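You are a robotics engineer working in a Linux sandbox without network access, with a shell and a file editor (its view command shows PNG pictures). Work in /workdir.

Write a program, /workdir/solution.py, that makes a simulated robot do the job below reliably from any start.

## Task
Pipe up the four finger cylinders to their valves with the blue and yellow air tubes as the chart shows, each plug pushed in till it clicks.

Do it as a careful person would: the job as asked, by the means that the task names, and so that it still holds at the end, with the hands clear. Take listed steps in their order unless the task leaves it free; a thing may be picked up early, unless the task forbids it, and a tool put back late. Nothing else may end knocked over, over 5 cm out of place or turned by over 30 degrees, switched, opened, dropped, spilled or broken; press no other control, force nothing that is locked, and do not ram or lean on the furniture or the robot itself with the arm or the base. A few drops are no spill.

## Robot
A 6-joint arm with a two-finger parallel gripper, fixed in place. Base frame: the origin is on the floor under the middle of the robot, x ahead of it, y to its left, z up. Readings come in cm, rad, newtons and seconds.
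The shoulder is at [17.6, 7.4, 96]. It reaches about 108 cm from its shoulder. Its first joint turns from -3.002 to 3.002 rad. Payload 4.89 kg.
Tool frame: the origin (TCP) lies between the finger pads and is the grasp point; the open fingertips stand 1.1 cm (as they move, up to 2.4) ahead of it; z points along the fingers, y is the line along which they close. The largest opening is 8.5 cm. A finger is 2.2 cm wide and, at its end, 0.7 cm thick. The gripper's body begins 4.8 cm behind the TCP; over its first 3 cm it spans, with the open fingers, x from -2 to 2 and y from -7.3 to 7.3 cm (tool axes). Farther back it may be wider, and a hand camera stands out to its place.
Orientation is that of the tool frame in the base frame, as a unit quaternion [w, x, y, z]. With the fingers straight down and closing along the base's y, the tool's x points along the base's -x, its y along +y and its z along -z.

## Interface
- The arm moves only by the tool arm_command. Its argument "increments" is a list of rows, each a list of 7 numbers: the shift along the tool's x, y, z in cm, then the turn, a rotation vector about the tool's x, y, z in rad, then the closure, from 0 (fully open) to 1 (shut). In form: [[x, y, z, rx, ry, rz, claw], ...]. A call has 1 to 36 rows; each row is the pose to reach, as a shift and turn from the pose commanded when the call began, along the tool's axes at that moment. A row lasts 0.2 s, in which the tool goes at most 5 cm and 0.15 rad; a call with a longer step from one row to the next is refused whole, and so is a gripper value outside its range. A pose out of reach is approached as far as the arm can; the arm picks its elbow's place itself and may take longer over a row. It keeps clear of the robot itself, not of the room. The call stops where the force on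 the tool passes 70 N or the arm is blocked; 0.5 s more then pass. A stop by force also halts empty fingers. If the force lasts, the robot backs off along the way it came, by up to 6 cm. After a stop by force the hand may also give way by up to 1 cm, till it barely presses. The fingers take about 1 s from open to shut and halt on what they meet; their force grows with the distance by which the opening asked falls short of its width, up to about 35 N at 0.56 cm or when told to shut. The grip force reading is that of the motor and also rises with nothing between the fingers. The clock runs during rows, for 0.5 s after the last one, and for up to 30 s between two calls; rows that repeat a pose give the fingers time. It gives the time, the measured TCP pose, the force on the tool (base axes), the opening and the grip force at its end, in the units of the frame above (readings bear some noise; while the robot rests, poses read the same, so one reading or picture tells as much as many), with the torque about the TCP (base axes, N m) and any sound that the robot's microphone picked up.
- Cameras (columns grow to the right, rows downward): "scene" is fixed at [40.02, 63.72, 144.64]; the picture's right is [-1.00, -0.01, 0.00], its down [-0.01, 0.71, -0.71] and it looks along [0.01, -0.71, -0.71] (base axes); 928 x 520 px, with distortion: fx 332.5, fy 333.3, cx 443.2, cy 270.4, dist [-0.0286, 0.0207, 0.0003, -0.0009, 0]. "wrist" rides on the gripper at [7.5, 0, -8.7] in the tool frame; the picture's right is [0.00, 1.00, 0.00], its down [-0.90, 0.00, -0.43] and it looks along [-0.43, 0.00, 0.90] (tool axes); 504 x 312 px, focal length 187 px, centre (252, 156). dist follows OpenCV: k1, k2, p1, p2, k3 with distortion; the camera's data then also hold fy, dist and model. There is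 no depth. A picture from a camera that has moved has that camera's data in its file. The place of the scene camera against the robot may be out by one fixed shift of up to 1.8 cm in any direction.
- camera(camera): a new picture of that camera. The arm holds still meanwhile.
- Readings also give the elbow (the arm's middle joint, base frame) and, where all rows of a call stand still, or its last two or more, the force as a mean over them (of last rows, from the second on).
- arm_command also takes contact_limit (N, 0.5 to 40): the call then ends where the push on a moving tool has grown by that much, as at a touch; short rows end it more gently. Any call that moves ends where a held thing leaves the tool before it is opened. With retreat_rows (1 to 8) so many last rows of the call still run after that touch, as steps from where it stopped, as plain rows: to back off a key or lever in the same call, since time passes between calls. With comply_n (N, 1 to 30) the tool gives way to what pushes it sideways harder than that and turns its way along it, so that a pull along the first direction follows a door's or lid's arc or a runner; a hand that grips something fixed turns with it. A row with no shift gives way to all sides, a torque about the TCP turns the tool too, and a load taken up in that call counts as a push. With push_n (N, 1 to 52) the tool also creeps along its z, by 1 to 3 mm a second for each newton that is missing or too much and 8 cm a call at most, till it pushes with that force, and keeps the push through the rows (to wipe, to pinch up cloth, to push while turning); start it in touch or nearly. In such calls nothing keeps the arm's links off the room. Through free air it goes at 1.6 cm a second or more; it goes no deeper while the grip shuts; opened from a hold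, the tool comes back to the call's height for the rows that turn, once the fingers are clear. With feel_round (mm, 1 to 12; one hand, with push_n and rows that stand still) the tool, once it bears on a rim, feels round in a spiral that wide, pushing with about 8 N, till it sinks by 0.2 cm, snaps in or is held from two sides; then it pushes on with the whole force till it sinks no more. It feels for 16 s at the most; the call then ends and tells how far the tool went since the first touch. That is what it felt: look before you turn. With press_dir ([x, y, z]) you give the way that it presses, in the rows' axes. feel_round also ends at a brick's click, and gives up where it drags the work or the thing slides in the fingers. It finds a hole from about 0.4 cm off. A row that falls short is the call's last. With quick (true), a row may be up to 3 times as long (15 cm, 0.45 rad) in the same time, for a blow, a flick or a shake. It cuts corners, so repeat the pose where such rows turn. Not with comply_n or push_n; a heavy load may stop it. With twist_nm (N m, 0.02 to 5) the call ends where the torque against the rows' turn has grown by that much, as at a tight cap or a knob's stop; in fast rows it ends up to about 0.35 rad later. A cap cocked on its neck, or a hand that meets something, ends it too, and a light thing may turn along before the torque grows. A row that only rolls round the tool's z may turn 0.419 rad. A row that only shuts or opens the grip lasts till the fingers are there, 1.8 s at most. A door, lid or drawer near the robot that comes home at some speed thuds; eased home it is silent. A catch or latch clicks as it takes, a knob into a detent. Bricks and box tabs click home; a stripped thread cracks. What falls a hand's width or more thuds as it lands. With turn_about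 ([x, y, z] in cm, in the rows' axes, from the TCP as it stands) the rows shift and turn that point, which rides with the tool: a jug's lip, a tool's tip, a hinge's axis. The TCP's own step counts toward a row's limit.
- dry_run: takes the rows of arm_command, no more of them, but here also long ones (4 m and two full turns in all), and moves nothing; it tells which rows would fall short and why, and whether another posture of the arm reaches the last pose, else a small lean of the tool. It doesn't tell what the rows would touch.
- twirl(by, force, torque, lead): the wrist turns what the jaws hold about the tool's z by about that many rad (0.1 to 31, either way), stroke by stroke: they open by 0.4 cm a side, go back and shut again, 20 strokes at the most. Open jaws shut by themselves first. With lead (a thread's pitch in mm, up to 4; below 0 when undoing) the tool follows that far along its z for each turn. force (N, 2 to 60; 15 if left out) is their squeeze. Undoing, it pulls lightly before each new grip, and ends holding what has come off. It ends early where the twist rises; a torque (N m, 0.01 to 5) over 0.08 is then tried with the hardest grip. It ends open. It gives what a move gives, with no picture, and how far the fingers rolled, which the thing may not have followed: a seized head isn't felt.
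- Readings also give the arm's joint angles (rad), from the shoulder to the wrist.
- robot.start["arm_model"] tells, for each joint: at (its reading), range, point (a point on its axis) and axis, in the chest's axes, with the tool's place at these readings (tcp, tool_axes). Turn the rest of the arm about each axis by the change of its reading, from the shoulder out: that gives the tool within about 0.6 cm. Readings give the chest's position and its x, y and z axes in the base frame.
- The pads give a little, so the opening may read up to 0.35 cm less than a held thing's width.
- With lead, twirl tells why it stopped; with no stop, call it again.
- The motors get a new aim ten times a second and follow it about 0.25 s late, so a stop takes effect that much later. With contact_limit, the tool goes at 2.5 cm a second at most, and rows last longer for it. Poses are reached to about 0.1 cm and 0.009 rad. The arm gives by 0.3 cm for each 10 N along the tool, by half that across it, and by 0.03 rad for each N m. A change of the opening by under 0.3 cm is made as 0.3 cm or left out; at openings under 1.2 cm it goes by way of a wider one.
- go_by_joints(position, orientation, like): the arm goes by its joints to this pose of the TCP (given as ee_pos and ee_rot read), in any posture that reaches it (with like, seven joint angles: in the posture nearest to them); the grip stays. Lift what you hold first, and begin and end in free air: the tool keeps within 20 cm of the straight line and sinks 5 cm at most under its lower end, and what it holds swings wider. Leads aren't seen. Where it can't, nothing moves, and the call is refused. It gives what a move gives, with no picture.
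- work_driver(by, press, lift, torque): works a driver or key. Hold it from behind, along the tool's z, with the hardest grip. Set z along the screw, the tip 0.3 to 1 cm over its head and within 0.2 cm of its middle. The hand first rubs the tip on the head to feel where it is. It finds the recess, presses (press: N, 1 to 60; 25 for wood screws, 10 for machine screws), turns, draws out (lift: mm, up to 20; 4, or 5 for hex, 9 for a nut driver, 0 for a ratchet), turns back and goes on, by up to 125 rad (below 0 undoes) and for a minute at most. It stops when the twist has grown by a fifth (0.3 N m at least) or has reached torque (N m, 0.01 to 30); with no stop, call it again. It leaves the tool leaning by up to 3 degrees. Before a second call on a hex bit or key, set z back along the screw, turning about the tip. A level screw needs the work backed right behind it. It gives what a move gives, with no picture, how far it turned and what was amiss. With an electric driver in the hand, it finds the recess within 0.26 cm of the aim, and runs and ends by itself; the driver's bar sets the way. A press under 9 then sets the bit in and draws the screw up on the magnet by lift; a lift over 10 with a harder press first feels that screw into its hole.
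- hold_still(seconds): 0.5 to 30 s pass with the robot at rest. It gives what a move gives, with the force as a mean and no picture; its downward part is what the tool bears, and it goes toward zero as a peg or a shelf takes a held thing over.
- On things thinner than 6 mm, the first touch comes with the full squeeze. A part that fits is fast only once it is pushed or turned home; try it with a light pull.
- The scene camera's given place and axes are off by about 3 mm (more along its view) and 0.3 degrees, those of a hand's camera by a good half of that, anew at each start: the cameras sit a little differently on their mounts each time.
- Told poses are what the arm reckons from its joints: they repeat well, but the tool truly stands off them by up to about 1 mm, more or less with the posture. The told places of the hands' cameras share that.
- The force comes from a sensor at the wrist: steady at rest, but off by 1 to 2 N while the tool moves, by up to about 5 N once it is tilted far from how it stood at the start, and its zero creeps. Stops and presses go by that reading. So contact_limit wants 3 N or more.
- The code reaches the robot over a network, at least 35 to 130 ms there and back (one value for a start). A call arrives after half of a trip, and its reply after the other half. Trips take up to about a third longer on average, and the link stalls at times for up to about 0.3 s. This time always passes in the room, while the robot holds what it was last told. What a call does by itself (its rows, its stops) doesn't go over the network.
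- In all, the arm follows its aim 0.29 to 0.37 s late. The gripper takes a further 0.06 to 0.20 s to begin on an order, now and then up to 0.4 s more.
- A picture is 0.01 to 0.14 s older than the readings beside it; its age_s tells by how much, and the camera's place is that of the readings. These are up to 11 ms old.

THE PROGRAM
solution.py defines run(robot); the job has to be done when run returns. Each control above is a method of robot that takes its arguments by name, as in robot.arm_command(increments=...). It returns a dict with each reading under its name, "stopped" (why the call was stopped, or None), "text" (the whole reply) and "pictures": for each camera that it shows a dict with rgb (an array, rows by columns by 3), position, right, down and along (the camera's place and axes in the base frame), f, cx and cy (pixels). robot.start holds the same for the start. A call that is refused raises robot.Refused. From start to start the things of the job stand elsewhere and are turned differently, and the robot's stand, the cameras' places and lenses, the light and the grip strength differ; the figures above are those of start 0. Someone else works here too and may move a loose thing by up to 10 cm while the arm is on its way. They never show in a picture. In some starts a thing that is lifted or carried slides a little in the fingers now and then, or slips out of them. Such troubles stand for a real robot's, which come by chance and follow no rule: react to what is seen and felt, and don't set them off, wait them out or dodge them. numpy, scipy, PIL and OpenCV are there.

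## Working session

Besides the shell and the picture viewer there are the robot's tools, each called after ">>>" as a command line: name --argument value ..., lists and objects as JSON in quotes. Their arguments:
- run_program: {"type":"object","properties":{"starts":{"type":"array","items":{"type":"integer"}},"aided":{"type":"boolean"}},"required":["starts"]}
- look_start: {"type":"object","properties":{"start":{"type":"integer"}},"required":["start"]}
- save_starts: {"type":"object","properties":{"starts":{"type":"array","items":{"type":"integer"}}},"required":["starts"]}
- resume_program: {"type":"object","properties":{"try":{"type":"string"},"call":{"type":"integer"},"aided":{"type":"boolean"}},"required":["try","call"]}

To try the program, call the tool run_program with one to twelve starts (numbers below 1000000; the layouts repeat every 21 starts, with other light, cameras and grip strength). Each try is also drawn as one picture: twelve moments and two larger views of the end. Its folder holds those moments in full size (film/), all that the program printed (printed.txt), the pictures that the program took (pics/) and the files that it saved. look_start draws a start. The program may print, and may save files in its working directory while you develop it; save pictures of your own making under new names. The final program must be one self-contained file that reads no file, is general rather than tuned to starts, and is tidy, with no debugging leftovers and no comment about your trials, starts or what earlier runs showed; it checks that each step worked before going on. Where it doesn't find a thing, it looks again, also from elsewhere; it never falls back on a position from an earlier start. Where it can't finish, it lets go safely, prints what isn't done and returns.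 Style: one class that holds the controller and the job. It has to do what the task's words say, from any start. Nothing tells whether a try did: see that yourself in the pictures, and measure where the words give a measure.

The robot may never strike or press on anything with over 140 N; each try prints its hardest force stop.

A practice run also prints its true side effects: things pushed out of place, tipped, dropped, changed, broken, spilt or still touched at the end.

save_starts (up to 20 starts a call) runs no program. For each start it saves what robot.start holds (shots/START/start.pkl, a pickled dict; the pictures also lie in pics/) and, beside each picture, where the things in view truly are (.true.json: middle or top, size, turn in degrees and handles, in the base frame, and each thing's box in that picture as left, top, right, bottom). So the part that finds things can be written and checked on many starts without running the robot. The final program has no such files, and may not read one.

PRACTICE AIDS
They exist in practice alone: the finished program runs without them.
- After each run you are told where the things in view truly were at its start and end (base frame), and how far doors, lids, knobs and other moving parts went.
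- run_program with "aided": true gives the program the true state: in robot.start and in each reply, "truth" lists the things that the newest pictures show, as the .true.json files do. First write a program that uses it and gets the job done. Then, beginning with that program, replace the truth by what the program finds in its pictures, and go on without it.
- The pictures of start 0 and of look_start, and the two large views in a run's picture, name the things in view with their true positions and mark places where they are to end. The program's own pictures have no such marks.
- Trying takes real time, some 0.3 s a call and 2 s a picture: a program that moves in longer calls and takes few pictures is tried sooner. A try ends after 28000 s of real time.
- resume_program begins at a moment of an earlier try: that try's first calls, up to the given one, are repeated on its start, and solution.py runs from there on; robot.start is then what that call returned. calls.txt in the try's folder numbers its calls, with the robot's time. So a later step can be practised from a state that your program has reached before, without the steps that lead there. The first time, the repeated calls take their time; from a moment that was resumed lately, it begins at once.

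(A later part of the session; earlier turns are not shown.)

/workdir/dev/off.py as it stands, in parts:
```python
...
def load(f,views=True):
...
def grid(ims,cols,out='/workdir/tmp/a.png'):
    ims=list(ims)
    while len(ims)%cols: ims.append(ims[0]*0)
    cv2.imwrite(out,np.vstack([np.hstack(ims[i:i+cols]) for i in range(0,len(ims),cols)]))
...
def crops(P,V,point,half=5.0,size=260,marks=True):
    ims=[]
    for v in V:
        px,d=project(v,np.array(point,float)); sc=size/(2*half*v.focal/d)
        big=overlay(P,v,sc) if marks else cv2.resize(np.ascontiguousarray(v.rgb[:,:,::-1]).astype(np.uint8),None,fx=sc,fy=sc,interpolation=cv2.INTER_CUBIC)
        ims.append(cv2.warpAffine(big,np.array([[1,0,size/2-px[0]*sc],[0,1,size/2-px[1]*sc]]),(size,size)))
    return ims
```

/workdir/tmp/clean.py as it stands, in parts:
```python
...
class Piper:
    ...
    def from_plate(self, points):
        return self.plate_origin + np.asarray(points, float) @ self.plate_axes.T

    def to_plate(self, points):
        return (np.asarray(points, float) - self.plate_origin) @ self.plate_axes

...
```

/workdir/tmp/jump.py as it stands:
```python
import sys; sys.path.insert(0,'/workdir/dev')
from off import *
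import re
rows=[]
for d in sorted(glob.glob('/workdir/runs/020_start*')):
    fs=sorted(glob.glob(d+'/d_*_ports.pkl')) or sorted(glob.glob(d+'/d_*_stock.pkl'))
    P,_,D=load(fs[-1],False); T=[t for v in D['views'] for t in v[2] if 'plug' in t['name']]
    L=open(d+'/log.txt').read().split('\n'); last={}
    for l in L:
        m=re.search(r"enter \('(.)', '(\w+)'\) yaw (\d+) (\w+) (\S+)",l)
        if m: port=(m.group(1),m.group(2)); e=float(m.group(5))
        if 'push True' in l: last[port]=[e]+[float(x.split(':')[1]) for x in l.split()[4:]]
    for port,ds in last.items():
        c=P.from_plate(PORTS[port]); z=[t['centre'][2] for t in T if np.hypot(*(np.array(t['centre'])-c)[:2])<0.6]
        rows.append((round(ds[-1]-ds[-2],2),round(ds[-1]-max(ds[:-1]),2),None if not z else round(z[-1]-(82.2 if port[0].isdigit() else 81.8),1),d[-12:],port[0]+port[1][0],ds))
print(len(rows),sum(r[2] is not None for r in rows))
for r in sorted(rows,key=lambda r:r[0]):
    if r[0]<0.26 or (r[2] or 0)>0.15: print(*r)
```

>>> run_program --starts '[114,107,300,301,302,304,305,306,308,310,311,313]' --aided true

```text
start 114: the program ran to its end; ended at 2114 s after 785 calls; force stops 0; side effects: none; picture: runs/021_start114/film.png
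truly, at the start (base frame, cm): blue air tube middle [59.4, 29.0, 74.3]; blue tube plug middle [55.0, 18.8, 74.7], turned -12.0 degrees; blue tube plug middle [59.1, 17.9, 74.7], turned -12.0 degrees; blue air tube middle [72.1, 31.1, 74.3]; blue tube plug middle [72.5, 20.7, 74.7], turned 15.0 degrees; blue tube plug middle [75.5, 20.2, 74.7], turned 12.0 degrees; blue air tube middle [63.8, -38.7, 74.4]; blue tube plug middle [61.9, -27.9, 74.7], turned 2.0 degrees; blue tube plug middle [65.6, -27.7, 74.7], turned -1.0 degrees; blue air tube middle [77.5, -39.5, 74.3]; blue tube plug middle [80.6, -28.9, 74.7], turned -27.0 degrees; blue tube plug middle [84.4, -30.8, 74.7], turned -27.0 degrees; yellow air tube middle [62.2, 29.3, 74.7]; yellow tube plug middle [61.8, 18.8, 74.8], turned -101.0 degrees; yellow tube plug middle [66.0, 19.2, 74.7], turned -155.0 degrees; yellow air tube middle [81.6, 30.3, 74.3]
truly, at the end (base frame, cm): blue air tube middle [64.8, -3.8, 83.5]; blue tube plug middle [72.7, -0.9, 81.8], turned 15.0 degrees; blue tube plug middle [60.3, 4.5, 82.2], turned 178.0 degrees; blue air tube middle [65.0, 5.8, 83.8]; blue tube plug middle [60.3, -1.8, 82.2], turned -135.0 degrees; blue tube plug middle [72.7, 7.6, 81.8], turned 164.0 degrees; blue air tube middle [67.6, -13.7, 83.2]; blue tube plug middle [60.3, -14.6, 82.3], turned 2.0 degrees; blue tube plug middle [72.7, -9.2, 81.8], turned 28.0 degrees; blue air tube middle [63.5, -15.7, 82.8]; blue tube plug middle [60.3, -8.2, 82.2], turned -2.0 degrees; blue tube plug middle [72.7, -17.6, 81.8], turned 47.0 degrees; yellow air tube middle [72.0, 2.9, 82.6]; yellow tube plug middle [79.9, -0.8, 81.8], turned -31.0 degrees; yellow tube plug middle [64.3, 4.6, 82.2], turned -1.0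 degrees; yellow air tube middle [69.3, 5.7, 84.7]
filled 16 setbacks 3

start 107: the program ran to its end; ended at 2220 s after 846 calls; force stops 0; side effects: none; picture: runs/021_start107/film.png
truly, at the start (base frame, cm): blue air tube middle [52.1, 29.3, 74.3]; blue tube plug middle [49.9, 18.5, 74.7], turned 0.0 degrees; blue tube plug middle [54.1, 18.4, 74.7], turned 0.0 degrees; blue air tube middle [68.7, 29.0, 74.3]; blue tube plug middle [67.1, 18.1, 74.7], turned 3.0 degrees; blue tube plug middle [71.3, 18.2, 74.7], turned 3.0 degrees; blue air tube middle [60.6, -42.3, 74.3]; blue tube plug middle [58.7, -31.3, 74.7], turned -1.0 degrees; blue tube plug middle [62.9, -31.4, 74.7], turned -1.0 degrees; blue air tube middle [75.8, -44.0, 74.4]; blue tube plug middle [77.8, -34.0, 74.7], turned -118.0 degrees; blue tube plug middle [81.4, -33.9, 74.7], turned -18.0 degrees; yellow air tube middle [62.3, 33.0, 74.3]; yellow tube plug middle [55.6, 24.3, 74.7], turned -27.0 degrees; yellow tube plug middle [59.3, 22.4, 74.7], turned -27.0 degrees; yellow air tube middle [86.3, 31.7, 74.3]
truly, at the end (base frame, cm): blue air tube middle [59.7, -3.7, 83.8]; blue tube plug middle [67.7, -0.9, 81.8], turned 15.0 degrees; blue tube plug middle [55.3, 4.6, 82.2], turned -178.0 degrees; blue air tube middle [60.1, 6.0, 84.0]; blue tube plug middle [55.3, -1.7, 82.3], turned -149.0 degrees; blue tube plug middle [67.7, 7.6, 81.8], turned 167.0 degrees; blue air tube middle [62.0, -13.2, 82.3]; blue tube plug middle [55.3, -14.6, 82.2], turned -1.0 degrees; blue tube plug middle [67.7, -9.2, 81.8], turned 30.0 degrees; blue air tube middle [59.3, -15.5, 83.8]; blue tube plug middle [55.3, -8.2, 82.3], turned -4.0 degrees; blue tube plug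 middle [67.7, -17.6, 81.8], turned 47.0 degrees; yellow air tube middle [65.9, -2.9, 85.2]; yellow tube plug middle [74.9, -0.8, 81.8], turned 15.0 degrees; yellow tube plug middle [59.3, 4.6, 82.2], turned -177.0 degrees; yellow air tube middle [64.7, 5.6, 85.2]
filled 16 setbacks 4

start 300: the program ran to its end; ended at 1774 s after 672 calls; force stops 0; side effects: none; picture: runs/021_start300/film.png
truly, at the start (base frame, cm): blue air tube middle [50.9, 20.4, 74.3]; blue tube plug middle [47.5, 9.9, 74.7], turned -7.0 degrees; blue tube plug middle [51.7, 9.4, 74.7], turned -7.0 degrees; blue air tube middle [72.6, 20.5, 74.3]; blue tube plug middle [66.4, 11.4, 74.7], turned -24.0 degrees; blue tube plug middle [70.3, 9.7, 74.7], turned -23.0 degrees; blue air tube middle [59.0, -50.8, 74.3]; blue tube plug middle [57.9, -39.8, 74.7], turned -5.0 degrees; blue tube plug middle [62.1, -40.2, 74.7], turned -5.0 degrees; blue air tube middle [86.7, -52.0, 74.3]; blue tube plug middle [79.8, -43.4, 74.7], turned 28.0 degrees; blue tube plug middle [83.6, -41.4, 74.7], turned 28.0 degrees; yellow air tube middle [59.0, 23.5, 74.3]; yellow tube plug middle [56.6, 12.7, 74.7], turned -2.0 degrees; yellow tube plug middle [60.8, 12.6, 74.7], turned -2.0 degrees; yellow air tube middle [80.6, 18.3, 74.3]
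truly, at the end (base frame, cm): blue air tube middle [60.0, -13.6, 83.4]; blue tube plug middle [67.7, -10.9, 81.8], turned 14.0 degrees; blue tube plug middle [55.3, -5.5, 82.2], turned -180.0 degrees; blue air tube middle [61.3, -5.1, 91.4]; blue tube plug middle [55.3, -11.8, 82.2], turned -179.0 degrees; blue tube plug middle [67.7, -2.5, 81.8], turned -75.0 degrees; blue air tube middle [63.6, -22.4, 82.7]; blue tube plug middle [55.3, -24.7, 82.2], turned 15.0 degrees; blue tube plug middle [67.7, -19.2, 81.8], turned -14.0 degrees; blue air tube middle [64.9, -20.4, 88.8]; blue tube plug middle [67.7, -27.6, 81.8], turned 163.0 degrees; blue tube plug middle [55.3, -18.2, 82.2], turned 0.0 degrees; yellow air tube middle [67.6, -7.4, 82.5]; yellow tube plug middle [59.3, -5.4, 82.2], turned -179.0 degrees; yellow tube plug middle [74.9, -10.8, 81.8], turned 149.0 degrees; yellow air tube middle [65.4, -3.2, 84.9]
filled 16 setbacks 0

start 301: the program ran to its end; ended at 1861 s after 695 calls; force stops 0; side effects: none; picture: runs/021_start301/film.png
truly, at the start (base frame, cm): blue air tube middle [63.7, 23.8, 74.3]; blue tube plug middle [64.8, 12.9, 74.7], turned 17.0 degrees; blue tube plug middle [68.8, 14.1, 74.7], turned 17.0 degrees; blue air tube middle [84.7, 22.5, 74.3]; blue tube plug middle [82.2, 11.7, 74.7], turned -2.0 degrees; blue tube plug middle [86.4, 11.5, 74.7], turned -2.0 degrees; blue air tube middle [75.0, -43.3, 74.3]; blue tube plug middle [73.3, -32.4, 74.7], turned -3.0 degrees; blue tube plug middle [77.5, -32.6, 74.7], turned -3.0 degrees; blue air tube middle [93.0, -44.6, 74.3]; blue tube plug middle [93.3, -33.5, 74.7], turned -12.0 degrees; blue tube plug middle [97.4, -34.4, 74.7], turned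 -12.0 degrees; yellow air tube middle [78.7, 24.9, 74.3]; yellow tube plug middle [74.4, 14.7, 74.7], turned -12.0 degrees; yellow tube plug middle [78.5, 13.8, 74.7], turned -12.0 degrees; yellow air tube middle [94.8, 27.2, 74.3]
truly, at the end (base frame, cm): blue air tube middle [74.1, 0.8, 84.4]; blue tube plug middle [70.3, -6.8, 82.2], turned 180.0 degrees; blue tube plug middle [82.7, 2.6, 81.8], turned 167.0 degrees; blue air tube middle [78.1, 0.1, 82.6]; blue tube plug middle [70.3, -0.4, 82.2], turned 165.0 degrees; blue tube plug middle [82.7, -5.8, 81.8], turned 151.0 degrees; blue air tube middle [78.1, -21.4, 83.9]; blue tube plug middle [70.3, -19.6, 82.2], turned 0.0 degrees; blue tube plug middle [82.7, -14.2, 81.9], turned 152.0 degrees; blue air tube middle [75.9, -20.7, 84.9]; blue tube plug middle [70.3, -13.2, 82.2], turned -1.0 degrees; blue tube plug middle [82.7, -22.6, 81.8], turned 30.0 degrees; yellow air tube middle [82.8, -2.5, 82.5]; yellow tube plug middle [74.3, -0.4, 82.2], turned -180.0 degrees; yellow tube plug middle [89.9, -5.8, 81.8], turned 165.0 degrees; yellow air tube middle [80.0, 0.5, 85.3]
filled 16 setbacks 0

start 302: the program ran to its end; ended at 1924 s after 705 calls; force stops 0; side effects: none; picture: runs/021_start302/film.png
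truly, at the start (base frame, cm): blue air tube middle [52.8, 22.6, 74.3]; blue tube plug middle [52.9, 11.6, 74.7], turned 12.0 degrees; blue tube plug middle [57.0, 12.4, 74.7], turned 12.0 degrees; blue air tube middle [69.5, 24.0, 74.3]; blue tube plug middle [70.8, 12.4, 74.7], turned 19.0 degrees; blue tube plug middle [74.7, 15.0, 74.7], turned 10.0 degrees; blue air tube middle [66.7, -52.5, 74.3]; blue tube plug middle [62.2, -42.4, 74.7], turned 13.0 degrees; blue tube plug middle [66.3, -41.5, 74.7], turned 13.0 degrees; blue air tube middle [83.1, -52.8, 74.3]; blue tube plug middle [80.0, -42.2, 74.7], turned 6.0 degrees; blue tube plug middle [84.2, -41.8, 74.7], turned 6.0 degrees; yellow air tube middle [65.7, 24.1, 74.5]; yellow tube plug middle [58.6, 15.8, 74.7], turned -25.0 degrees; yellow tube plug middle [65.3, 12.3, 74.7], turned -52.0 degrees; yellow air tube middle [90.3, 19.9, 74.3]
truly, at the end (base frame, cm): blue air tube middle [68.5, -8.2, 90.9]; blue tube plug middle [72.7, -2.4, 81.8], turned 75.0 degrees; blue tube plug middle [60.3, -11.8, 82.2], turned -103.0 degrees; blue air tube middle [64.9, -13.5, 83.4]; blue tube plug middle [72.7, -10.9, 81.8], turned 15.0 degrees; blue tube plug middle [60.3, -5.4, 82.2], turned -179.0 degrees; blue air tube middle [68.6, -24.0, 83.1]; blue tube plug middle [60.3, -24.6, 82.2], turned 0.0 degrees; blue tube plug middle [72.7, -19.2, 81.8], turned 15.0 degrees; blue air tube middle [67.4, -21.7, 91.6]; blue tube plug middle [72.7, -27.6, 81.9], turned 153.0 degrees; blue tube plug middle [60.3, -18.2, 82.2], turned 0.0 degrees; yellow air tube middle [71.0, -12.8, 84.8]; yellow tube plug middle [79.9, -10.8, 81.8], turned 14.0 degrees; yellow tube plug middle [64.3, -5.4, 82.2], turned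 179.0 degrees; yellow air tube middle [70.2, -4.3, 85.1]
filled 16 setbacks 0

start 304: the program ran to its end; ended at 1680 s after 651 calls; force stops 0; side effects: none; picture: runs/021_start304/film.png
truly, at the start (base frame, cm): blue air tube middle [54.2, 30.3, 74.3]; blue tube plug middle [51.9, 19.5, 74.7], turned -1.0 degrees; blue tube plug middle [56.1, 19.4, 74.7], turned -1.0 degrees; blue air tube middle [74.9, 34.9, 74.3]; blue tube plug middle [69.0, 25.5, 74.7], turned -21.0 degrees; blue tube plug middle [72.9, 24.0, 74.7], turned -21.0 degrees; blue air tube middle [65.9, -39.0, 74.3]; blue tube plug middle [63.4, -28.2, 74.7], turned 2.0 degrees; blue tube plug middle [67.6, -28.1, 74.7], turned 2.0 degrees; blue air tube middle [86.0, -42.0, 74.3]; blue tube plug middle [82.6, -31.5, 74.7], turned 7.0 degrees; blue tube plug middle [86.7, -31.0, 74.7], turned 7.0 degrees; yellow air tube middle [62.6, 27.8, 74.3]; yellow tube plug middle [63.4, 16.8, 74.7], turned 15.0 degrees; yellow tube plug middle [67.5, 17.9, 74.7], turned 15.0 degrees; yellow air tube middle [85.9, 33.4, 74.3]
truly, at the end (base frame, cm): blue air tube middle [64.9, -3.4, 83.5]; blue tube plug middle [72.7, -0.9, 81.8], turned 15.0 degrees; blue tube plug middle [60.3, 4.5, 82.2], turned 180.0 degrees; blue air tube middle [64.0, 6.3, 85.0]; blue tube plug middle [60.3, -1.8, 82.2], turned -105.0 degrees; blue tube plug middle [72.7, 7.6, 81.8], turned 165.0 degrees; blue air tube middle [67.0, -11.8, 82.5]; blue tube plug middle [60.3, -14.7, 82.2], turned 0.0 degrees; blue tube plug middle [72.7, -9.2, 81.8], turned 30.0 degrees; blue air tube middle [65.9, -15.2, 84.8]; blue tube plug middle [60.3, -8.2, 82.2], turned 14.0 degrees; blue tube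 plug middle [72.7, -17.6, 81.8], turned 45.0 degrees; yellow air tube middle [72.5, 2.7, 82.4]; yellow tube plug middle [64.3, 4.6, 82.2], turned -166.0 degrees; yellow tube plug middle [79.9, -0.8, 81.8], turned 147.0 degrees; yellow air tube middle [69.6, 5.7, 85.5]
filled 16 setbacks 0

start 305: the program ran to its end; ended at 1609 s after 646 calls; force stops 0; side effects: none; picture: runs/021_start305/film.png
truly, at the start (base frame, cm): blue air tube middle [46.2, 33.6, 74.3]; blue tube plug middle [43.5, 22.9, 74.7], turned -3.0 degrees; blue tube plug middle [47.7, 22.6, 74.7], turned -3.0 degrees; blue air tube middle [64.8, 32.7, 74.3]; blue tube plug middle [62.0, 22.0, 74.7], turned -4.0 degrees; blue tube plug middle [66.2, 21.7, 74.7], turned -4.0 degrees; blue air tube middle [54.3, -33.0, 74.3]; blue tube plug middle [53.4, -21.9, 74.7], turned -6.0 degrees; blue tube plug middle [57.5, -22.4, 74.7], turned -6.0 degrees; blue air tube middle [73.6, -33.6, 74.3]; blue tube plug middle [69.3, -23.4, 74.7], turned 12.0 degrees; blue tube plug middle [73.4, -22.5, 74.7], turned 12.0 degrees; yellow air tube middle [53.2, 35.0, 74.3]; yellow tube plug middle [52.3, 24.0, 74.7], turned 6.0 degrees; yellow tube plug middle [56.4, 24.4, 74.7], turned 6.0 degrees; yellow air tube middle [79.7, 35.0, 74.3]
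truly, at the end (base frame, cm): blue air tube middle [58.6, 6.9, 91.6]; blue tube plug middle [62.7, 12.6, 81.9], turned 116.0 degrees; blue tube plug middle [50.3, 3.2, 82.2], turned -150.0 degrees; blue air tube middle [57.8, 8.6, 82.7]; blue tube plug middle [50.3, 9.6, 82.2], turned 166.0 degrees; blue tube plug middle [62.7, 4.2, 81.8], turned 150.0 degrees; blue air tube middle [58.2, -8.9, 83.4]; blue tube plug middle [50.3, -9.6, 82.2], turned 14.0 degrees; blue tube plug middle [62.7, -4.2, 81.8], turned 31.0 degrees; blue air tube middle [54.0, -11.1, 84.2]; blue tube plug middle [50.3, -3.2, 82.2], turned -30.0 degrees; blue tube plug middle [62.7, -12.6, 81.8], turned 45.0 degrees; yellow air tube middle [62.1, 7.7, 82.5]; yellow tube plug middle [54.3, 9.6, 82.2], turned -179.0 degrees; yellow tube plug middle [69.9, 4.2, 81.8], turned 150.0 degrees; yellow air tube middle [60.3, 10.7, 85.7]
filled 16 setbacks 0

start 306: the program ran to its end; ended at 2001 s after 781 calls; force stops 0; side effects: none; picture: runs/021_start306/film.png
truly, at the start (base frame, cm): blue air tube middle [46.5, 28.4, 74.3]; blue tube plug middle [48.8, 17.6, 74.7], turned 23.0 degrees; blue tube plug middle [52.6, 19.2, 74.7], turned 23.0 degrees; blue air tube middle [69.3, 29.2, 74.3]; blue tube plug middle [66.9, 18.4, 74.7], turned -1.0 degrees; blue tube plug middle [71.1, 18.3, 74.7], turned -1.0 degrees; blue air tube middle [58.1, -50.0, 74.3]; blue tube plug middle [58.6, -38.9, 74.7], turned -14.0 degrees; blue tube plug middle [62.7, -39.9, 74.7], turned -14.0 degrees; blue air tube middle [72.6, -45.0, 74.3]; blue tube plug middle [76.3, -34.5, 74.7], turned -28.0 degrees; blue tube plug middle [79.8, -36.6, 74.7], turned -32.0 degrees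; yellow air tube middle [63.3, 30.2, 74.3]; yellow tube plug middle [58.7, 20.1, 74.7], turned -13.0 degrees; yellow tube plug middle [62.8, 19.2, 74.7], turned -13.0 degrees; yellow air tube middle [82.9, 23.3, 74.3]
truly, at the end (base frame, cm): blue air tube middle [62.4, -4.0, 83.6]; blue tube plug middle [67.7, 2.6, 81.8], turned -90.0 degrees; blue tube plug middle [55.3, -6.8, 82.2], turned 180.0 degrees; blue air tube middle [61.7, -4.6, 82.4]; blue tube plug middle [55.3, -0.4, 82.3], turned 151.0 degrees; blue tube plug middle [67.7, -5.9, 81.9], turned -165.0 degrees; blue air tube middle [63.2, -18.6, 82.8]; blue tube plug middle [55.3, -19.6, 82.2], turned 14.0 degrees; blue tube plug middle [67.7, -14.2, 81.8], turned 16.0 degrees; blue air tube middle [58.9, -20.7, 84.1]; blue tube plug middle [55.3, -13.2, 82.2], turned 1.0 degrees; blue tube plug middle [67.7, -22.6, 81.8], turned 46.0 degrees; yellow air tube middle [69.0, -4.2, 91.0]; yellow tube plug middle [74.9, 2.6, 81.8], turned 70.0 degrees; yellow tube plug middle [59.3, -6.8, 82.2], turned -179.0 degrees; yellow air tube middle [67.9, -3.5, 83.9]
filled 16 setbacks 2

start 308: the program ran to its end; ended at 2202 s after 787 calls; force stops 0; side effects: none; picture: runs/021_start308/film.png
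truly, at the start (base frame, cm): blue air tube middle [64.3, 30.5, 74.3]; blue tube plug middle [60.2, 20.2, 74.7], turned -10.0 degrees; blue tube plug middle [64.4, 19.5, 74.7], turned -10.0 degrees; blue air tube middle [80.3, 25.0, 74.4]; blue tube plug middle [76.5, 14.7, 74.7], turned -5.0 degrees; blue tube plug middle [80.6, 13.9, 74.7], turned -135.0 degrees; blue air tube middle [68.4, -47.9, 74.3]; blue tube plug middle [68.1, -36.8, 74.7], turned -9.0 degrees; blue tube plug middle [72.2, -37.5, 74.7], turned -9.0 degrees; blue air tube middle [89.8, -49.6, 74.3]; blue tube plug middle [85.7, -39.3, 74.7], turned 11.0 degrees; blue tube plug middle [89.8, -38.5, 74.7], turned 11.0 degrees; yellow air tube middle [68.1, 23.5, 74.3]; yellow tube plug middle [64.8, 12.7, 74.7], turned 3.0 degrees; yellow tube plug middle [69.0, 12.9, 74.7], turned 2.0 degrees; yellow air tube middle [82.5, 23.2, 74.6]
truly, at the end (base frame, cm): blue air tube middle [73.9, -4.1, 91.3]; blue tube plug middle [77.7, 2.6, 81.7], turned 70.0 degrees; blue tube plug middle [65.3, -6.8, 82.2], turned -179.0 degrees; blue air tube middle [72.2, -0.9, 81.7]; blue tube plug middle [65.3, -0.4, 82.2], turned 163.0 degrees; blue tube plug middle [77.7, -5.8, 81.8], turned 63.0 degrees; blue air tube middle [73.8, -18.7, 83.6]; blue tube plug middle [65.3, -19.6, 82.2], turned -1.0 degrees; blue tube plug middle [77.7, -14.2, 81.8], turned 16.0 degrees; blue air tube middle [74.0, -14.7, 90.2]; blue tube plug middle [77.7, -22.6, 81.8], turned 151.0 degrees; blue tube plug middle [65.3, -13.2, 82.2], turned -1.0 degrees; yellow air tube middle [75.7, -7.9, 85.0]; yellow tube plug middle [84.9, -5.8, 81.8], turned 29.0 degrees; yellow tube plug middle [69.3, -0.4, 82.2], turned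 -180.0 degrees; yellow air tube middle [75.4, 0.8, 84.1]
filled 16 setbacks 2

start 310: the program ran to its end; ended at 1806 s after 689 calls; force stops 0; side effects: none; picture: runs/021_start310/film.png
truly, at the start (base frame, cm): blue air tube middle [51.6, 20.0, 74.3]; blue tube plug middle [50.0, 9.0, 74.7], turned 3.0 degrees; blue tube plug middle [54.2, 9.3, 74.7], turned 3.0 degrees; blue air tube middle [64.9, 17.4, 74.3]; blue tube plug middle [67.1, 6.5, 74.7], turned 23.0 degrees; blue tube plug middle [70.9, 8.1, 74.7], turned 22.0 degrees; blue air tube middle [58.0, -50.0, 74.3]; blue tube plug middle [58.6, -38.9, 74.7], turned -14.0 degrees; blue tube plug middle [62.7, -39.9, 74.7], turned -14.0 degrees; blue air tube middle [83.7, -50.3, 74.3]; blue tube plug middle [79.0, -40.3, 74.7], turned 14.0 degrees; blue tube plug middle [83.1, -39.3, 74.7], turned 14.0 degrees; yellow air tube middle [58.4, 17.5, 74.3]; yellow tube plug middle [57.6, 6.5, 74.7], turned 6.0 degrees; yellow tube plug middle [61.8, 7.0, 74.7], turned 8.0 degrees; yellow air tube middle [77.6, 21.0, 74.3]
truly, at the end (base frame, cm): blue air tube middle [58.8, -4.0, 85.2]; blue tube plug middle [55.3, -11.8, 82.2], turned -180.0 degrees; blue tube plug middle [67.7, -2.4, 81.8], turned 164.0 degrees; blue air tube middle [62.8, -6.3, 82.7]; blue tube plug middle [55.3, -5.4, 82.2], turned 163.0 degrees; blue tube plug middle [67.7, -10.8, 81.8], turned 151.0 degrees; blue air tube middle [63.7, -23.9, 83.5]; blue tube plug middle [55.3, -24.6, 82.2], turned 14.0 degrees; blue tube plug middle [67.7, -19.2, 81.9], turned 15.0 degrees; blue air tube middle [65.1, -19.7, 88.6]; blue tube plug middle [67.7, -27.6, 81.8], turned 140.0 degrees; blue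 tube plug middle [55.3, -18.2, 82.2], turned 0.0 degrees; yellow air tube middle [67.3, -7.5, 82.4]; yellow tube plug middle [59.3, -5.4, 82.2], turned -177.0 degrees; yellow tube plug middle [74.9, -10.8, 81.8], turned 150.0 degrees; yellow air tube middle [64.9, -4.4, 85.7]
filled 16 setbacks 0

start 311: the program ran to its end; ended at 1851 s after 719 calls; force stops 0; side effects: none; picture: runs/021_start311/film.png
truly, at the start (base frame, cm): blue air tube middle [54.2, 24.2, 74.3]; blue tube plug middle [51.8, 13.4, 74.7], turned -1.0 degrees; blue tube plug middle [56.0, 13.3, 74.7], turned -1.0 degrees; blue air tube middle [75.6, 22.7, 74.3]; blue tube plug middle [70.5, 12.9, 74.7], turned -16.0 degrees; blue tube plug middle [74.5, 11.7, 74.7], turned -17.0 degrees; blue air tube middle [71.8, -52.1, 74.3]; blue tube plug middle [68.4, -41.6, 74.7], turned 7.0 degrees; blue tube plug middle [72.6, -41.1, 74.7], turned 8.0 degrees; blue air tube middle [88.2, -43.4, 74.3]; blue tube plug middle [81.8, -34.3, 74.7], turned 24.0 degrees; blue tube plug middle [85.7, -32.6, 74.7], turned 24.0 degrees; yellow air tube middle [62.8, 26.7, 74.3]; yellow tube plug middle [60.0, 16.1, 74.7], turned -4.0 degrees; yellow tube plug middle [64.1, 15.8, 74.7], turned -4.0 degrees; yellow air tube middle [78.8, 28.0, 74.4]
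truly, at the end (base frame, cm): blue air tube middle [68.8, -3.9, 91.4]; blue tube plug middle [72.7, 2.5, 81.8], turned 89.0 degrees; blue tube plug middle [60.3, -6.8, 82.2], turned -180.0 degrees; blue air tube middle [66.9, -2.1, 82.2]; blue tube plug middle [60.3, -0.4, 82.2], turned -179.0 degrees; blue tube plug middle [72.6, -5.8, 81.8], turned 149.0 degrees; blue air tube middle [68.7, -18.2, 83.6]; blue tube plug middle [60.3, -19.6, 82.2], turned 31.0 degrees; blue tube plug middle [72.7, -14.3, 81.8], turned 14.0 degrees; blue air tube middle [69.1, -14.4, 89.9]; blue tube plug middle [72.7, -22.6, 81.8], turned 150.0 degrees; blue tube plug middle [60.3, -13.2, 82.2], turned 1.0 degrees; yellow air tube middle [70.9, -8.1, 85.4]; yellow tube plug middle [79.9, -5.8, 81.8], turned 13.0 degrees; yellow tube plug middle [64.3, -0.4, 82.2], turned 179.0 degrees; yellow air tube middle [70.4, 0.5, 85.5]
filled 16 setbacks 0

start 313: the program ran to its end; ended at 1711 s after 657 calls; force stops 0; side effects: none; picture: runs/021_start313/film.png
truly, at the start (base frame, cm): blue air tube middle [52.1, 12.4, 74.3]; blue tube plug middle [54.9, 1.7, 74.7], turned 26.0 degrees; blue tube plug middle [58.7, 3.5, 74.7], turned 26.0 degrees; blue air tube middle [73.4, 15.5, 74.3]; blue tube plug middle [71.7, 4.6, 74.7], turned 2.0 degrees; blue tube plug middle [75.9, 4.8, 74.7], turned 2.0 degrees; blue air tube middle [63.9, -53.9, 74.3]; blue tube plug middle [63.0, -42.9, 74.7], turned -6.0 degrees; blue tube plug middle [67.2, -43.4, 74.7], turned -6.0 degrees; blue air tube middle [79.4, -58.8, 74.5]; blue tube plug middle [80.8, -48.3, 74.7], turned 22.0 degrees; blue tube plug middle [84.7, -48.8, 74.7], turned 20.0 degrees; yellow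 air tube middle [63.5, 15.2, 74.3]; yellow tube plug middle [62.6, 4.2, 74.7], turned 6.0 degrees; yellow tube plug middle [66.8, 4.6, 74.7], turned 6.0 degrees; yellow air tube middle [86.0, 15.8, 74.3]
truly, at the end (base frame, cm): blue air tube middle [68.2, -9.3, 83.3]; blue tube plug middle [60.3, -10.4, 82.2], turned -180.0 degrees; blue tube plug middle [72.7, -15.8, 81.8], turned 151.0 degrees; blue air tube middle [63.9, -9.1, 85.0]; blue tube plug middle [60.3, -16.8, 82.2], turned -179.0 degrees; blue tube plug middle [72.7, -7.4, 81.8], turned 165.0 degrees; blue air tube middle [67.2, -27.8, 90.4]; blue tube plug middle [60.3, -29.6, 82.3], turned 0.0 degrees; blue tube plug middle [72.7, -24.2, 81.8], turned 150.0 degrees; blue air tube middle [68.0, -29.9, 90.5]; blue tube plug middle [72.7, -32.6, 81.8], turned 91.0 degrees; blue tube plug middle [60.3, -23.2, 82.2], turned -90.0 degrees; yellow air tube middle [72.6, -12.3, 82.3]; yellow tube plug middle [64.3, -10.4, 82.2], turned -180.0 degrees; yellow tube plug middle [79.9, -15.8, 81.8], turned 150.0 degrees; yellow air tube middle [69.9, -9.4, 85.3]
filled 16 setbacks 0
```

```bash
cd /workdir; for d in runs/021_start*; do echo == $d; grep -E "UNHOOK|push False|enter.*False|SETBACK|pop|thud|check_ports|pull_out" $d/log.txt | cut -c1-170; done; sed -i 's/020_start/021_start/' tmp/jump.py; OMP_NUM_THREADS=1 python3 tmp/jump.py
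```

```text
== runs/021_start107
318 821s UNHOOKED [-20.2  14.4  28.9] [-1.3  1.6  0.6]
651 1744s SETBACK (('3', 'blue'), ('D', 'blue')) the hand met something on its way
682 1819s SETBACK (('3', 'blue'), ('D', 'blue')) the hand met something on its way
729 1938s SETBACK (('3', 'blue'), ('D', 'blue')) the plug is no longer where it was seen
761 2017s SETBACK (('3', 'blue'), ('D', 'blue')) the hand met something on its way
816 2157s UNHOOKED [-16.  -16.5  29.1] [ 1.8 -0.3  0.7]
846 2220s check_ports 16 16 [] 9
== runs/021_start114
308 780s UNHOOKED [-21.5  13.4  29.2] [ 1.4  1.3 -0.2]
651 1722s SETBACK (('3', 'blue'), ('D', 'blue')) the hand met something on its way
683 1805s SETBACK (('3', 'blue'), ('D', 'blue')) the hand met something on its way
741 1973s SETBACK (('3', 'blue'), ('D', 'blue')) the hand met something on its way
767 2049s UNHOOKED [-19.5 -15.2  29.1] [ 1.1 -0.7  2.1]
785 2114s check_ports 16 16 [] 3
== runs/021_start300
672 1774s check_ports 16 16 [] 3
== runs/021_start301
662 1792s UNHOOKED [-19.2 -14.8  28.8] [-0.5 -1.2  1.4]
695 1861s check_ports 16 16 [] 9
== runs/021_start302
705 1923s check_ports 16 16 [] 6
== runs/021_start304
307 770s UNHOOKED [-21.7  13.8  28.8] [-1.4  1.  -1.2]
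651 1680s check_ports 16 16 [] 6
== runs/021_start305
622 1551s UNHOOKED [-19.2 -15.1  29.1] [1.1 1.5 0.8]
646 1609s check_ports 16 16 [] 6
== runs/021_start306
126 324s enter ('1', 'blue') yaw 0 False 1.27 f:1.27 [-0.38 -0.27] rest None
134 336s enter ('1', 'blue') yaw 0 False 1.25 f:1.25 [-0.45  0.12] rest None
143 377s SETBACK (('1', 'blue'), ('B', 'blue')) the plug did not snap home
255 674s UNHOOKED [ 3.1 16.2 29. ] [ 0.5 -1.1 -0.2]
410 1055s SETBACK (('2', 'blue'), ('A', 'blue')) the fingers did not close on the plug's barrel
438 1115s UNHOOKED [-5.5 18.3 28.9] [-0.2  0.3  0.3]
781 2001s check_ports 16 16 [] 6
== runs/021_start308
165 447s SETBACK (('1', 'blue'), ('B', 'blue')) the hand met something on its way
191 506s UNHOOKED [-19.7  20.5  28.8] [ 1.7 -0.8 -1.4]
224 610s pull_out
303 852s SETBACK (('2', 'yellow'), ('A', 'yellow')) the hand met something on its way
330 916s UNHOOKED [-9.9 16.6 28.9] [ 0.9 -0.9 -2.2]
787 2202s check_ports 16 16 [] 3
== runs/021_start310
689 1806s check_ports 16 16 [] 3
== runs/021_start311
719 1850s check_ports 16 16 [] 9
== runs/021_start313
657 1711s check_ports 16 16 [] 6
192 120
0.15 0.15 None 021_start300 3y [0.72, 1.12, 1.27]
0.16 0.16 None 021_start114 3y [0.83, 1.14, 1.3]
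0.17 0.17 0.0 021_start305 Cb [0.91, 1.24, 1.41]
0.17 0.17 0.0 021_start311 Db [0.41, 1.08, 1.25]
0.2 0.2 0.0 021_start302 Bb [0.85, 1.02, 1.21, 1.41]
```

```bash
cd /workdir; awk '$1>=620 && $1<=785' runs/021_start114/log.txt | grep -v refit | cut -c1-210; echo;  awk '$1>=100 && $1<=260' runs/021_start306/log.txt | cut -c1-200; echo; awk '$1>=140 && $1<=335' runs/021_start308/log.txt | grep -v refit| cut -c1-200
```

```text
631 1654s stock 6 5s 3b>15m49 15:b[-12.  -30.1   0.7]y-87p-0f0.89>3bm49
635 1664s pick b[-12.  -30.1   0.7]y-86p-0 slant 46 cost 0.99 z [ 0.05 -0.69 -0.72] held [-0.02  0.    2.88]
644 1686s hold 1.4 err[-0.   -0.1  -0.02] tilt 90/90
645 1696s   ! None stopped in row 11: the force on the tool changed by as much  F [ 0.4 -0.6 -3.1] [-18.  -17.1  24.4]
646 1698s lay_down
648 1708s laid x[ -8.  -28.    1.1]y-80p-0
650 1714s rise
651 1722s SETBACK (('3', 'blue'), ('D', 'blue')) the hand met something on its way
651 1722s SEARCH (('3', 'blue'), ('D', 'blue')) filled 15
663 1739s stock 6 7s 3b>15m13 15:b[ -8.1 -27.9   0.7]y-79p-0f0.88>3bm13
667 1754s pick b[ -8.2 -27.9   0.7]y-79p-0 slant 52 cost 1.62 z [ 0.13 -0.6  -0.79] held [0.17 0.   2.88]
676 1775s hold 1.4 err[ 0.08 -0.08 -0.08] tilt 90/88
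677 1783s   ! None stopped in row 8: the force on the tool changed by as much a F [ 0.5 -0.1 -0.3] [-12.  -23.8  20.2]
678 1784s lay_down
680 1792s laid x[ -8.  -28.    0.9]y-80p-0
682 1798s rise
683 1805s SETBACK (('3', 'blue'), ('D', 'blue')) the hand met something on its way
683 1805s SEARCH (('3', 'blue'), ('D', 'blue')) filled 15
695 1822s stock 6 7s 2b>-m0 Ab>-m0 4b>-m0 Cb>-m0 3b>15m25 15:b[ -7.6 -27.8   0.8]y-80p-11f0.89>3bm25
695 1822s fetch b[ -7.6 -27.8   0.8]y-80p-11
695 1822s pinch [ -8.7 -22.6   3.1] cost 0.30 lying False lead 6 z [ 0.12 -0.26 -0.96]
703 1857s pinched 0.32 [ -8.71 -22.66   4.47]
703 1857s lay_down
705 1866s laid x[-10.9 -25.    0.8]y-80p0
707 1872s rise
708 1879s SEARCH (('3', 'blue'), ('D', 'blue')) filled 15
720 1898s stock 6 7s 4b>-m0 Cb>-m0 3b>15m29 15:b[ -9.7 -30.6   0.7]y-82p-0f0.89>3bm29
725 1915s pick b[ -9.8 -30.7   0.7]y-82p0 slant 46 cost 1.84 z [ 0.11 -0.69 -0.72] held [-0.02  0.    2.88]
734 1937s hold 1.4 err[-0.   -0.14  0.03] tilt 90/90
735 1947s   ! None stopped in row 11: the force on the tool changed by as much  F [ 1.1  0.  -2.5] [-15.  -18.3  24.1]
736 1949s lay_down
738 1959s laid x[ -8.  -28.1   1.1]y-80p0
740 1965s rise
741 1973s SETBACK (('3', 'blue'), ('D', 'blue')) the hand met something on its way
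741 1973s SEARCH (('3', 'blue'), ('D', 'blue')) filled 15
753 1990s stock 6 8s 3b>15m42 15:b[ -7.9 -28.    0.7]y-74p0f0.88>3bm42
758 2016s pick b[ -7.9 -28.    0.7]y-74p0 slant 52 cost 1.77 z [ 0.18 -0.59 -0.79] held [0.17 0.   2.88]
766 2036s hold 1.52 err[ 0.03 -0.1  -0.09] tilt 90/90
767 2049s UNHOOKED [-19.5 -15.2  29.1] [ 1.1 -0.7  2.1]
769 2065s hold 1.52 err[ 0.02  0.25 -0.06] tilt 0/10
772 2087s enter ('D', 'blue') yaw 90 True 1.02 f:1.02 [0.13 0.27] rest [ 2.9  3.1 -0.8]
774 2090s   ! snap None F [-0.4  5.4 16.4] [  0.8 -14.7   9.1]
774 2090s push True 0:1.57
777 2097s rise
785 2114s check_ports 16 16 [] 3
785 2114s END filled 16 setbacks 3 real 2901s cpu 169s

104 241s stock 6 4s 2:y[-8.1 30.3  0.7]y-102p-0f0.87>3m55 3:y[-4.  29.4  0.7]y-102p-0f0.87>2m55 4:b[ 0.  28.4  0.7]y-89p-0f0.88>7m46 5:b[-14.2  29.2   0.7]y-67p-0f0.88>11m32 6:y[ -1.7 -23.1   0.7]y80p
109 256s refit b[-18.   27.6   0.6]y-67p-1 0.86 0.84 n2 t2.1 err[-0.04 -0.1  -0.03] tilt 89/90
109 256s pick b[-18.   27.6   0.7]y-67p-0 slant 40 cost 1.34 z [ 0.31 -0.7  -0.64] held [-0.21  0.    2.83]
113 266s refit b[-18.1  27.6   0.6]y-67p-1 0.88 0.91 n3 t1.1 err[-0.05 -0.1  -0.02] tilt 89/90
118 272s hold 1.39 err[ 0.03 -0.06 -0.  ] tilt 90/90
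118 272s hoist
121 298s hoisted [-12.   27.    0.7] 1.39
123 307s hold 1.39 err[ 0.08 -0.03 -0.1 ] tilt 0/4
126 324s enter ('1', 'blue') yaw 0 False 1.27 f:1.27 [-0.38 -0.27] rest None
131 328s hold 1.39 err[ 0.33  0.01 -0.24] tilt 0/19
134 336s enter ('1', 'blue') yaw 0 False 1.25 f:1.25 [-0.45  0.12] rest None
137 339s lay_down
140 363s laid x[10. 28.  1.]y-20p0
142 368s rise
143 377s SETBACK (('1', 'blue'), ('B', 'blue')) the plug did not snap home
143 377s SEARCH (('1', 'blue'), ('B', 'blue')) filled 2
155 394s stock 6 4s 2:b[ 0.  28.5  0.7]y-91p-0f0.84>5m16 3:b[-12.2  32.8   0.7]y136p-0f0.87>6m16 4:y[-8.  30.4  0.7]y-102p0f0.83>7m54 5:b[ 4.2 28.4  0.7]y-90p-0f0.63>2m16 6:b[ 9.7 28.   0.7]y-26p-0f0.
159 405s refit b[ 0.  28.4  0.6]y-91p-1 0.89 0.86 n2 t2.1 err[-0.05 -0.08 -0.02] tilt 89/90
159 405s pick b[ 0.  28.4  0.7]y-91p-0 slant 46 cost 1.14 z [-0.01 -0.69 -0.72] held [-0.02  0.    2.88]
161 409s refit b[ 0.  28.3  0.7]y-91p-0 0.90 0.92 n3 t1.1 err[-0.06 -0.1  -0.  ] tilt 90/90
166 416s hold 1.39 err[ 0.04 -0.12 -0.03] tilt 90/91
166 416s hoist
169 440s hoisted [-0.  29.   0.7] 1.39
171 450s hold 1.39 err[ 0.01 -0.07 -0.12] tilt 0/1
173 454s enter ('1', 'blue') yaw 330 True 0.60 [0.06 0.01] rest [ 1.4  0.2 -0.5]
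175 457s   ! snap None F [1.7 0.4 9. ] [-13.4  10.7  10. ]
175 457s push True 0:1.22
178 464s rise
179 469s SEARCH (('1', 'blue'), ('B', 'blue')) filled 3
191 483s stock 6 4s 1b>6m7 3:y[-4.  29.2  0.7]y-102p-0f0.89>4m47 4:y[-8.  30.3  0.7]y-101p0f0.76>3m47 5:b[-12.3  32.9   0.7]y135p-0f0.86>7m7 6:b[-0.1 32.6  0.7]y64p-10f0.91>1bm7 7:b[10.4 28.1  0.7]y-2
198 503s stock 9 5s 1b>6m5 3:y[-8.  30.3  0.7]y-101p0f0.79>4m56 4:y[-4.  29.3  0.7]y-103p0f0.87>3m56 5:b[-12.3  32.9   0.7]y135p-0f0.89>7m5 6:b[ 0.2 33.1  0.3]y62p-11f0.71>1bm5 7:b[10.5 28.   0.7]y-26
204 520s stock 12 8s 1b>14m6 3:y[-8.  30.3  0.7]y-101p0f0.79>4m55 4:y[-4.  29.3  0.7]y-103p0f0.87>3m55 5:b[-12.3  32.8   0.7]y135p-0f0.87>15m6 6:y[-16.5 -23.    0.7]y91p-0f0.87>11m34 7:b[  9.2 -24.4  
218 561s stock 17 13s 1b>14m7 3:y[ -1.8 -23.3   0.7]y83p0f0.87>4m33 4:y[  2.1 -24.7   0.7]y79p0f0.88>3m33 5:y[-12.3 -23.1   0.7]y90p0f0.85>9m33 6:y[-4.  29.3  0.7]y-103p0f0.87>7m55 7:y[-8.  30.3  0.7]
218 561s fetch b[ 0.1 32.9  0.7]y65p-0
218 561s pinch [-2.8 24.9  3.1] cost 0.28 lying False lead 8 z [-0.   -0.03 -1.  ]
225 595s pinched 0.36 [-2.77 24.91  4.61]
225 595s lay_down
227 607s laid x[-14.1  22.    0.7]y100p0
229 613s rise
230 620s SEARCH (('1', 'blue'), ('B', 'blue')) filled 3
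242 634s stock 6 3s 1b>3m17 3:b[-15.7  26.7   0.7]y139p-0f0.86>1bm17 4:b[-12.3  32.8   0.7]y135p-0f0.88>7m17 5:y[-4.  29.3  0.7]y-103p0f0.85>6m57 6:y[-8.  30.4  0.7]y-102p0f0.83>5m57 7:b[10.5 28.   0.
247 645s refit b[-15.7  26.7   0.7]y139p-12 0.90 0.89 n2 t2.6 err[-0.08  0.02 -0.05] tilt 78/80
247 645s pick b[-15.7  26.7   0.8]y139p-12 slant 34 cost 0.33 z [-0.52  0.45 -0.72] held [-0.27  0.    2.66]
249 648s refit b[-15.7  26.7   0.7]y139p-11 0.89 0.88 n3 t1.4 err[-0.07  0.05 -0.03] tilt 79/80
254 655s hold 1.39 err[-0.1   0.05 -0.07] tilt 78/81
255 674s UNHOOKED [ 3.1 16.2 29. ] [ 0.5 -1.1 -0.2]
255 674s near ('B', 'blue') [ 1.95 -1.09 -0.04] [-0.16 -0.5   0.85] yaw 240 | 1  | 4 [-2.4 -0.8] [ 2.5 -2.4]
258 687s hold 1.39 err[ 0.01 -0.01 -0.06] tilt 0/2
260 691s enter ('B', 'blue') yaw 240 True 0.53 [ 0.05 -0.06] rest [-0.5 -0.1  0.8]

143 359s stock 6 3s 1b>5m38 3:y[12.1 26.3  0.7]y-19p0f0.79>4m46 4:y[11.3 24.3  0.7]y-30p0f0.77>3m46 5:b[-4.6 30.5  0.7]y61p0f0.88>1bm38 6:b[-12.6  29.5   0.8]y-103p-10f0.85>7m39 7:b[-16.7  30.2   0.9]
149 384s pick b[-4.6 30.6  0.7]y61p-0 slant 40 cost 0.16 z [ 0.38  0.67 -0.64] held [-0.11  0.    2.74]
158 407s hold 1.52 err[-0.04  0.07 -0.04] tilt 90/90
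159 421s   ! None stopped in row 17: the force on the tool changed by as much  F [1.3 1.5 3.4] [ 0.6  9.1 14.9]
160 422s lay_down
162 433s laid x[-8.  28.1  0.9]y80p0
164 440s rise
165 447s SETBACK (('1', 'blue'), ('B', 'blue')) the hand met something on its way
165 447s SEARCH (('1', 'blue'), ('B', 'blue')) filled 3
177 464s stock 6 5s 1b>4m43 3:y[11.1 24.4  0.7]y-31p0f0.77>5m47 4:b[-8.5 27.6  0.7]y128p-0f0.87>1bm43 5:y[12.1 26.3  0.7]y-19p0f0.81>3m47 6:b[-12.6  29.4   0.7]y-100p-0f0.86>7m31 7:b[-16.7  30.2   0.7
183 481s pick b[-8.6 27.7  0.7]y128p0 slant 46 cost 0.57 z [-0.42  0.55 -0.72] held [0.07 0.   2.78]
190 490s hold 1.48 err[-0.15  0.12  0.  ] tilt 90/90
191 506s UNHOOKED [-19.7  20.5  28.8] [ 1.7 -0.8 -1.4]
194 525s hold 1.44 err[-0.06  0.07 -0.26] tilt 0/1
196 529s enter ('B', 'blue') yaw 240 True 0.54 [ 0.09 -0.02] rest [2.3 3.  5.2]
199 534s   ! snap None F [ 2.2  3.7 23.3] [1.8 5.9 9.6]
199 534s push True 0:0.99 0:1.40
202 541s rise
203 547s SEARCH (('2', 'yellow'), ('A', 'yellow')) filled 4
215 566s stock 6 3s 4:y[12.3 26.3  0.7]y-18p-0f0.78>5m46 5:y[11.2 24.3  0.7]y-29p0f0.75>4m46 6:b[-12.6  29.4   0.7]y-101p-0f0.86>7m42 7:b[-16.7  30.2   0.7]y-101p-0f0.87>6m42
215 566s fetch y[12.3 26.3  0.7]y-18p-0 y[11.2 24.3  0.7]y-29p0
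215 566s pinch [ 2.4 29.6  2.8] cost 0.36 lying True lead 9 z [ 0.  0. -1.]
218 580s   ! None stopped in row 13: the force on the tool changed by as much  F [ 0.1 -0.6  1.1] [ 2.4 29.6  2.4]
221 584s pinched 0.32 [ 2.48 29.64  3.79]
221 584s hoist
224 610s hoisted [-4.  27.   0.7] 0.32
224 610s lay_down
224 610s pull_out
227 626s rise
228 629s SEARCH (('2', 'yellow'), ('A', 'yellow')) filled 4
240 646s stock 6 4s 4:b[-16.7  30.2   0.7]y-102p-0f0.86>5m48 5:b[-12.6  29.5   0.7]y-101p-0f0.86>4m48 6:y[-3.1 45.6  0.7]y-44p0f0.84>7m28 7:y[-2.6 49.2  0.7]y138p0f0.85>6m28
245 664s pick y[-3.1 45.6  0.7]y-44p-0 slant 46 cost 2.76 z [ 0.5  -0.48 -0.72] held [0.07 0.   2.78]
253 679s hold 1.4 
253 679s hoist
256 710s hoisted [-4.  27.   0.7] 1.4
259 722s hold 1.4 
262 735s enter ('2', 'yellow') yaw 0 True 0.67 f:0.67 [ 0.06 -0.06] rest [-2.  -1.8 -2.1]
264 738s   ! snap None F [-3.2 -0.3 15.3] [-9.6  3.2 10. ]
264 738s push True 0:1.20
267 745s rise
268 751s SEARCH (('2', 'yellow'), ('A', 'yellow')) filled 5
280 766s stock 6 4s 1b>-m0 Bb>-m0 2y>6m40 5:b[-12.7  29.5   0.7]y-101p-0f0.83>7m34 6:y[-7.  29.5  0.7]y79p-0f0.87>2ym40 7:b[-16.7  30.3   0.7]y-101p-0f0.84>5m34
287 791s pick y[-7.  29.5  0.8]y78p-8 slant 40 cost 0.10 z [ 0.14  0.66 -0.74] held [-0.11  0.    2.74]
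296 813s hold 1.4 
297 827s   ! None stopped in row 18: the force on the tool changed by as much  F [1.6 2.1 3.6] [ 8.4 14.3 14.8]
298 829s lay_down
300 839s laid x[-5.  28.   0.9]y80p-0
302 845s rise
303 852s SETBACK (('2', 'yellow'), ('A', 'yellow')) the hand met something on its way
303 852s SEARCH (('2', 'yellow'), ('A', 'yellow')) filled 5
315 869s stock 6 4s 2y>5m45 5:y[-4.6 27.8  0.7]y119p0f0.87>2ym45 6:b[-12.6  29.5   0.7]y-101p-0f0.85>7m20 7:b[-16.7  30.3   0.7]y-103p-0f0.86>6m20
321 893s pick y[-4.6 27.7  0.7]y119p-0 slant 46 cost 0.24 z [-0.34  0.61 -0.72] held [0.07 0.   2.78]
329 904s hold 1.52 
330 916s UNHOOKED [-9.9 16.6 28.9] [ 0.9 -0.9 -2.2]
333 932s hold 1.52 
```

```bash
cd /workdir; OMP_NUM_THREADS=1 python3 - <<'E'
import sys; sys.path.insert(0,'/workdir/dev')
from off import *
ims=[]
for f in ('runs/021_start114/d_0631_stock.pkl','runs/021_start114/d_0663_stock.pkl','runs/021_start114/d_0753_stock.pkl'):
    P,V,D=load(f); ims+=crops(P,V,P.from_plate([-13,-9,4]),10,300,False)
    s=[p for p in P.plugs if p.port==('3','blue')][0]
    print(P.to_plate(np.vstack([s.tube,s.mate.tube[::-1]]))[::2].round(1).tolist())
grid(ims,6)
E
```

```text
[[-11.6, -3.2, 10.1], [-11.7, -3.4, 11.7], [-11.2, -4.4, 12.8], [-10.9, -5.9, 12.6], [-11.2, -7.1, 11.7], [-11.8, -8.2, 10.6], [-12.4, -9.3, 9.6], [-13.2, -10.0, 8.5], [-14.3, -10.3, 7.4], [-15.4, -10.4, 6.2], [-16.3, -11.0, 5.0], [-16.6, -12.0, 3.8], [-16.7, -13.2, 2.8], [-16.1, -14.6, 2.3], [-15.2, -15.9, 2.2], [-14.4, -17.2, 1.9], [-13.7, -18.7, 1.8], [-13.3, -20.2, 1.4], [-12.8, -21.8, 1.1], [-12.5, -23.3, 0.9], [-12.3, -24.9, 0.8], [-12.2, -26.5, 0.7], [-12.2, -28.1, 0.7]]
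[[-11.6, -3.2, 10.1], [-10.5, -1.4, 6.5], [-9.9, -2.8, 6.5], [-9.1, -4.0, 5.7], [-9.8, -4.5, 4.4], [-11.0, -4.4, 3.5], [-12.3, -4.5, 2.7], [-13.3, -5.3, 1.6], [-14.3, -6.3, 1.0], [-14.8, -7.7, 1.5], [-15.7, -9.0, 1.6], [-15.2, -10.4, 1.4], [-14.1, -11.4, 1.0], [-13.5, -12.9, 1.2], [-12.6, -14.1, 1.5], [-11.7, -15.5, 1.6], [-11.1, -16.9, 1.3], [-10.6, -18.4, 0.9], [-10.0, -19.8, 0.6], [-9.4, -21.3, 0.5], [-9.1, -22.9, 0.7], [-8.8, -24.5, 0.8], [-8.5, -26.0, 0.8]]
[[-11.6, -3.2, 10.1], [-11.7, -3.7, 11.5], [-11.8, -5.1, 10.7], [-12.1, -5.5, 9.2], [-12.6, -5.7, 7.7], [-13.2, -5.7, 6.2], [-13.7, -5.8, 4.7], [-14.3, -5.8, 3.3], [-15.3, -6.2, 2.0], [-16.0, -7.4, 1.4], [-16.2, -9.0, 1.3], [-16.1, -10.6, 1.1], [-15.6, -12.1, 1.1], [-14.8, -13.4, 1.1], [-13.8, -14.7, 1.3], [-12.7, -15.9, 1.4], [-12.0, -17.3, 1.1], [-11.3, -18.7, 0.8], [-10.7, -20.1, 0.7], [-10.0, -21.6, 0.5], [-9.4, -23.0, 0.6], [-8.9, -24.6, 0.7], [-8.5, -26.1, 0.7]]
```

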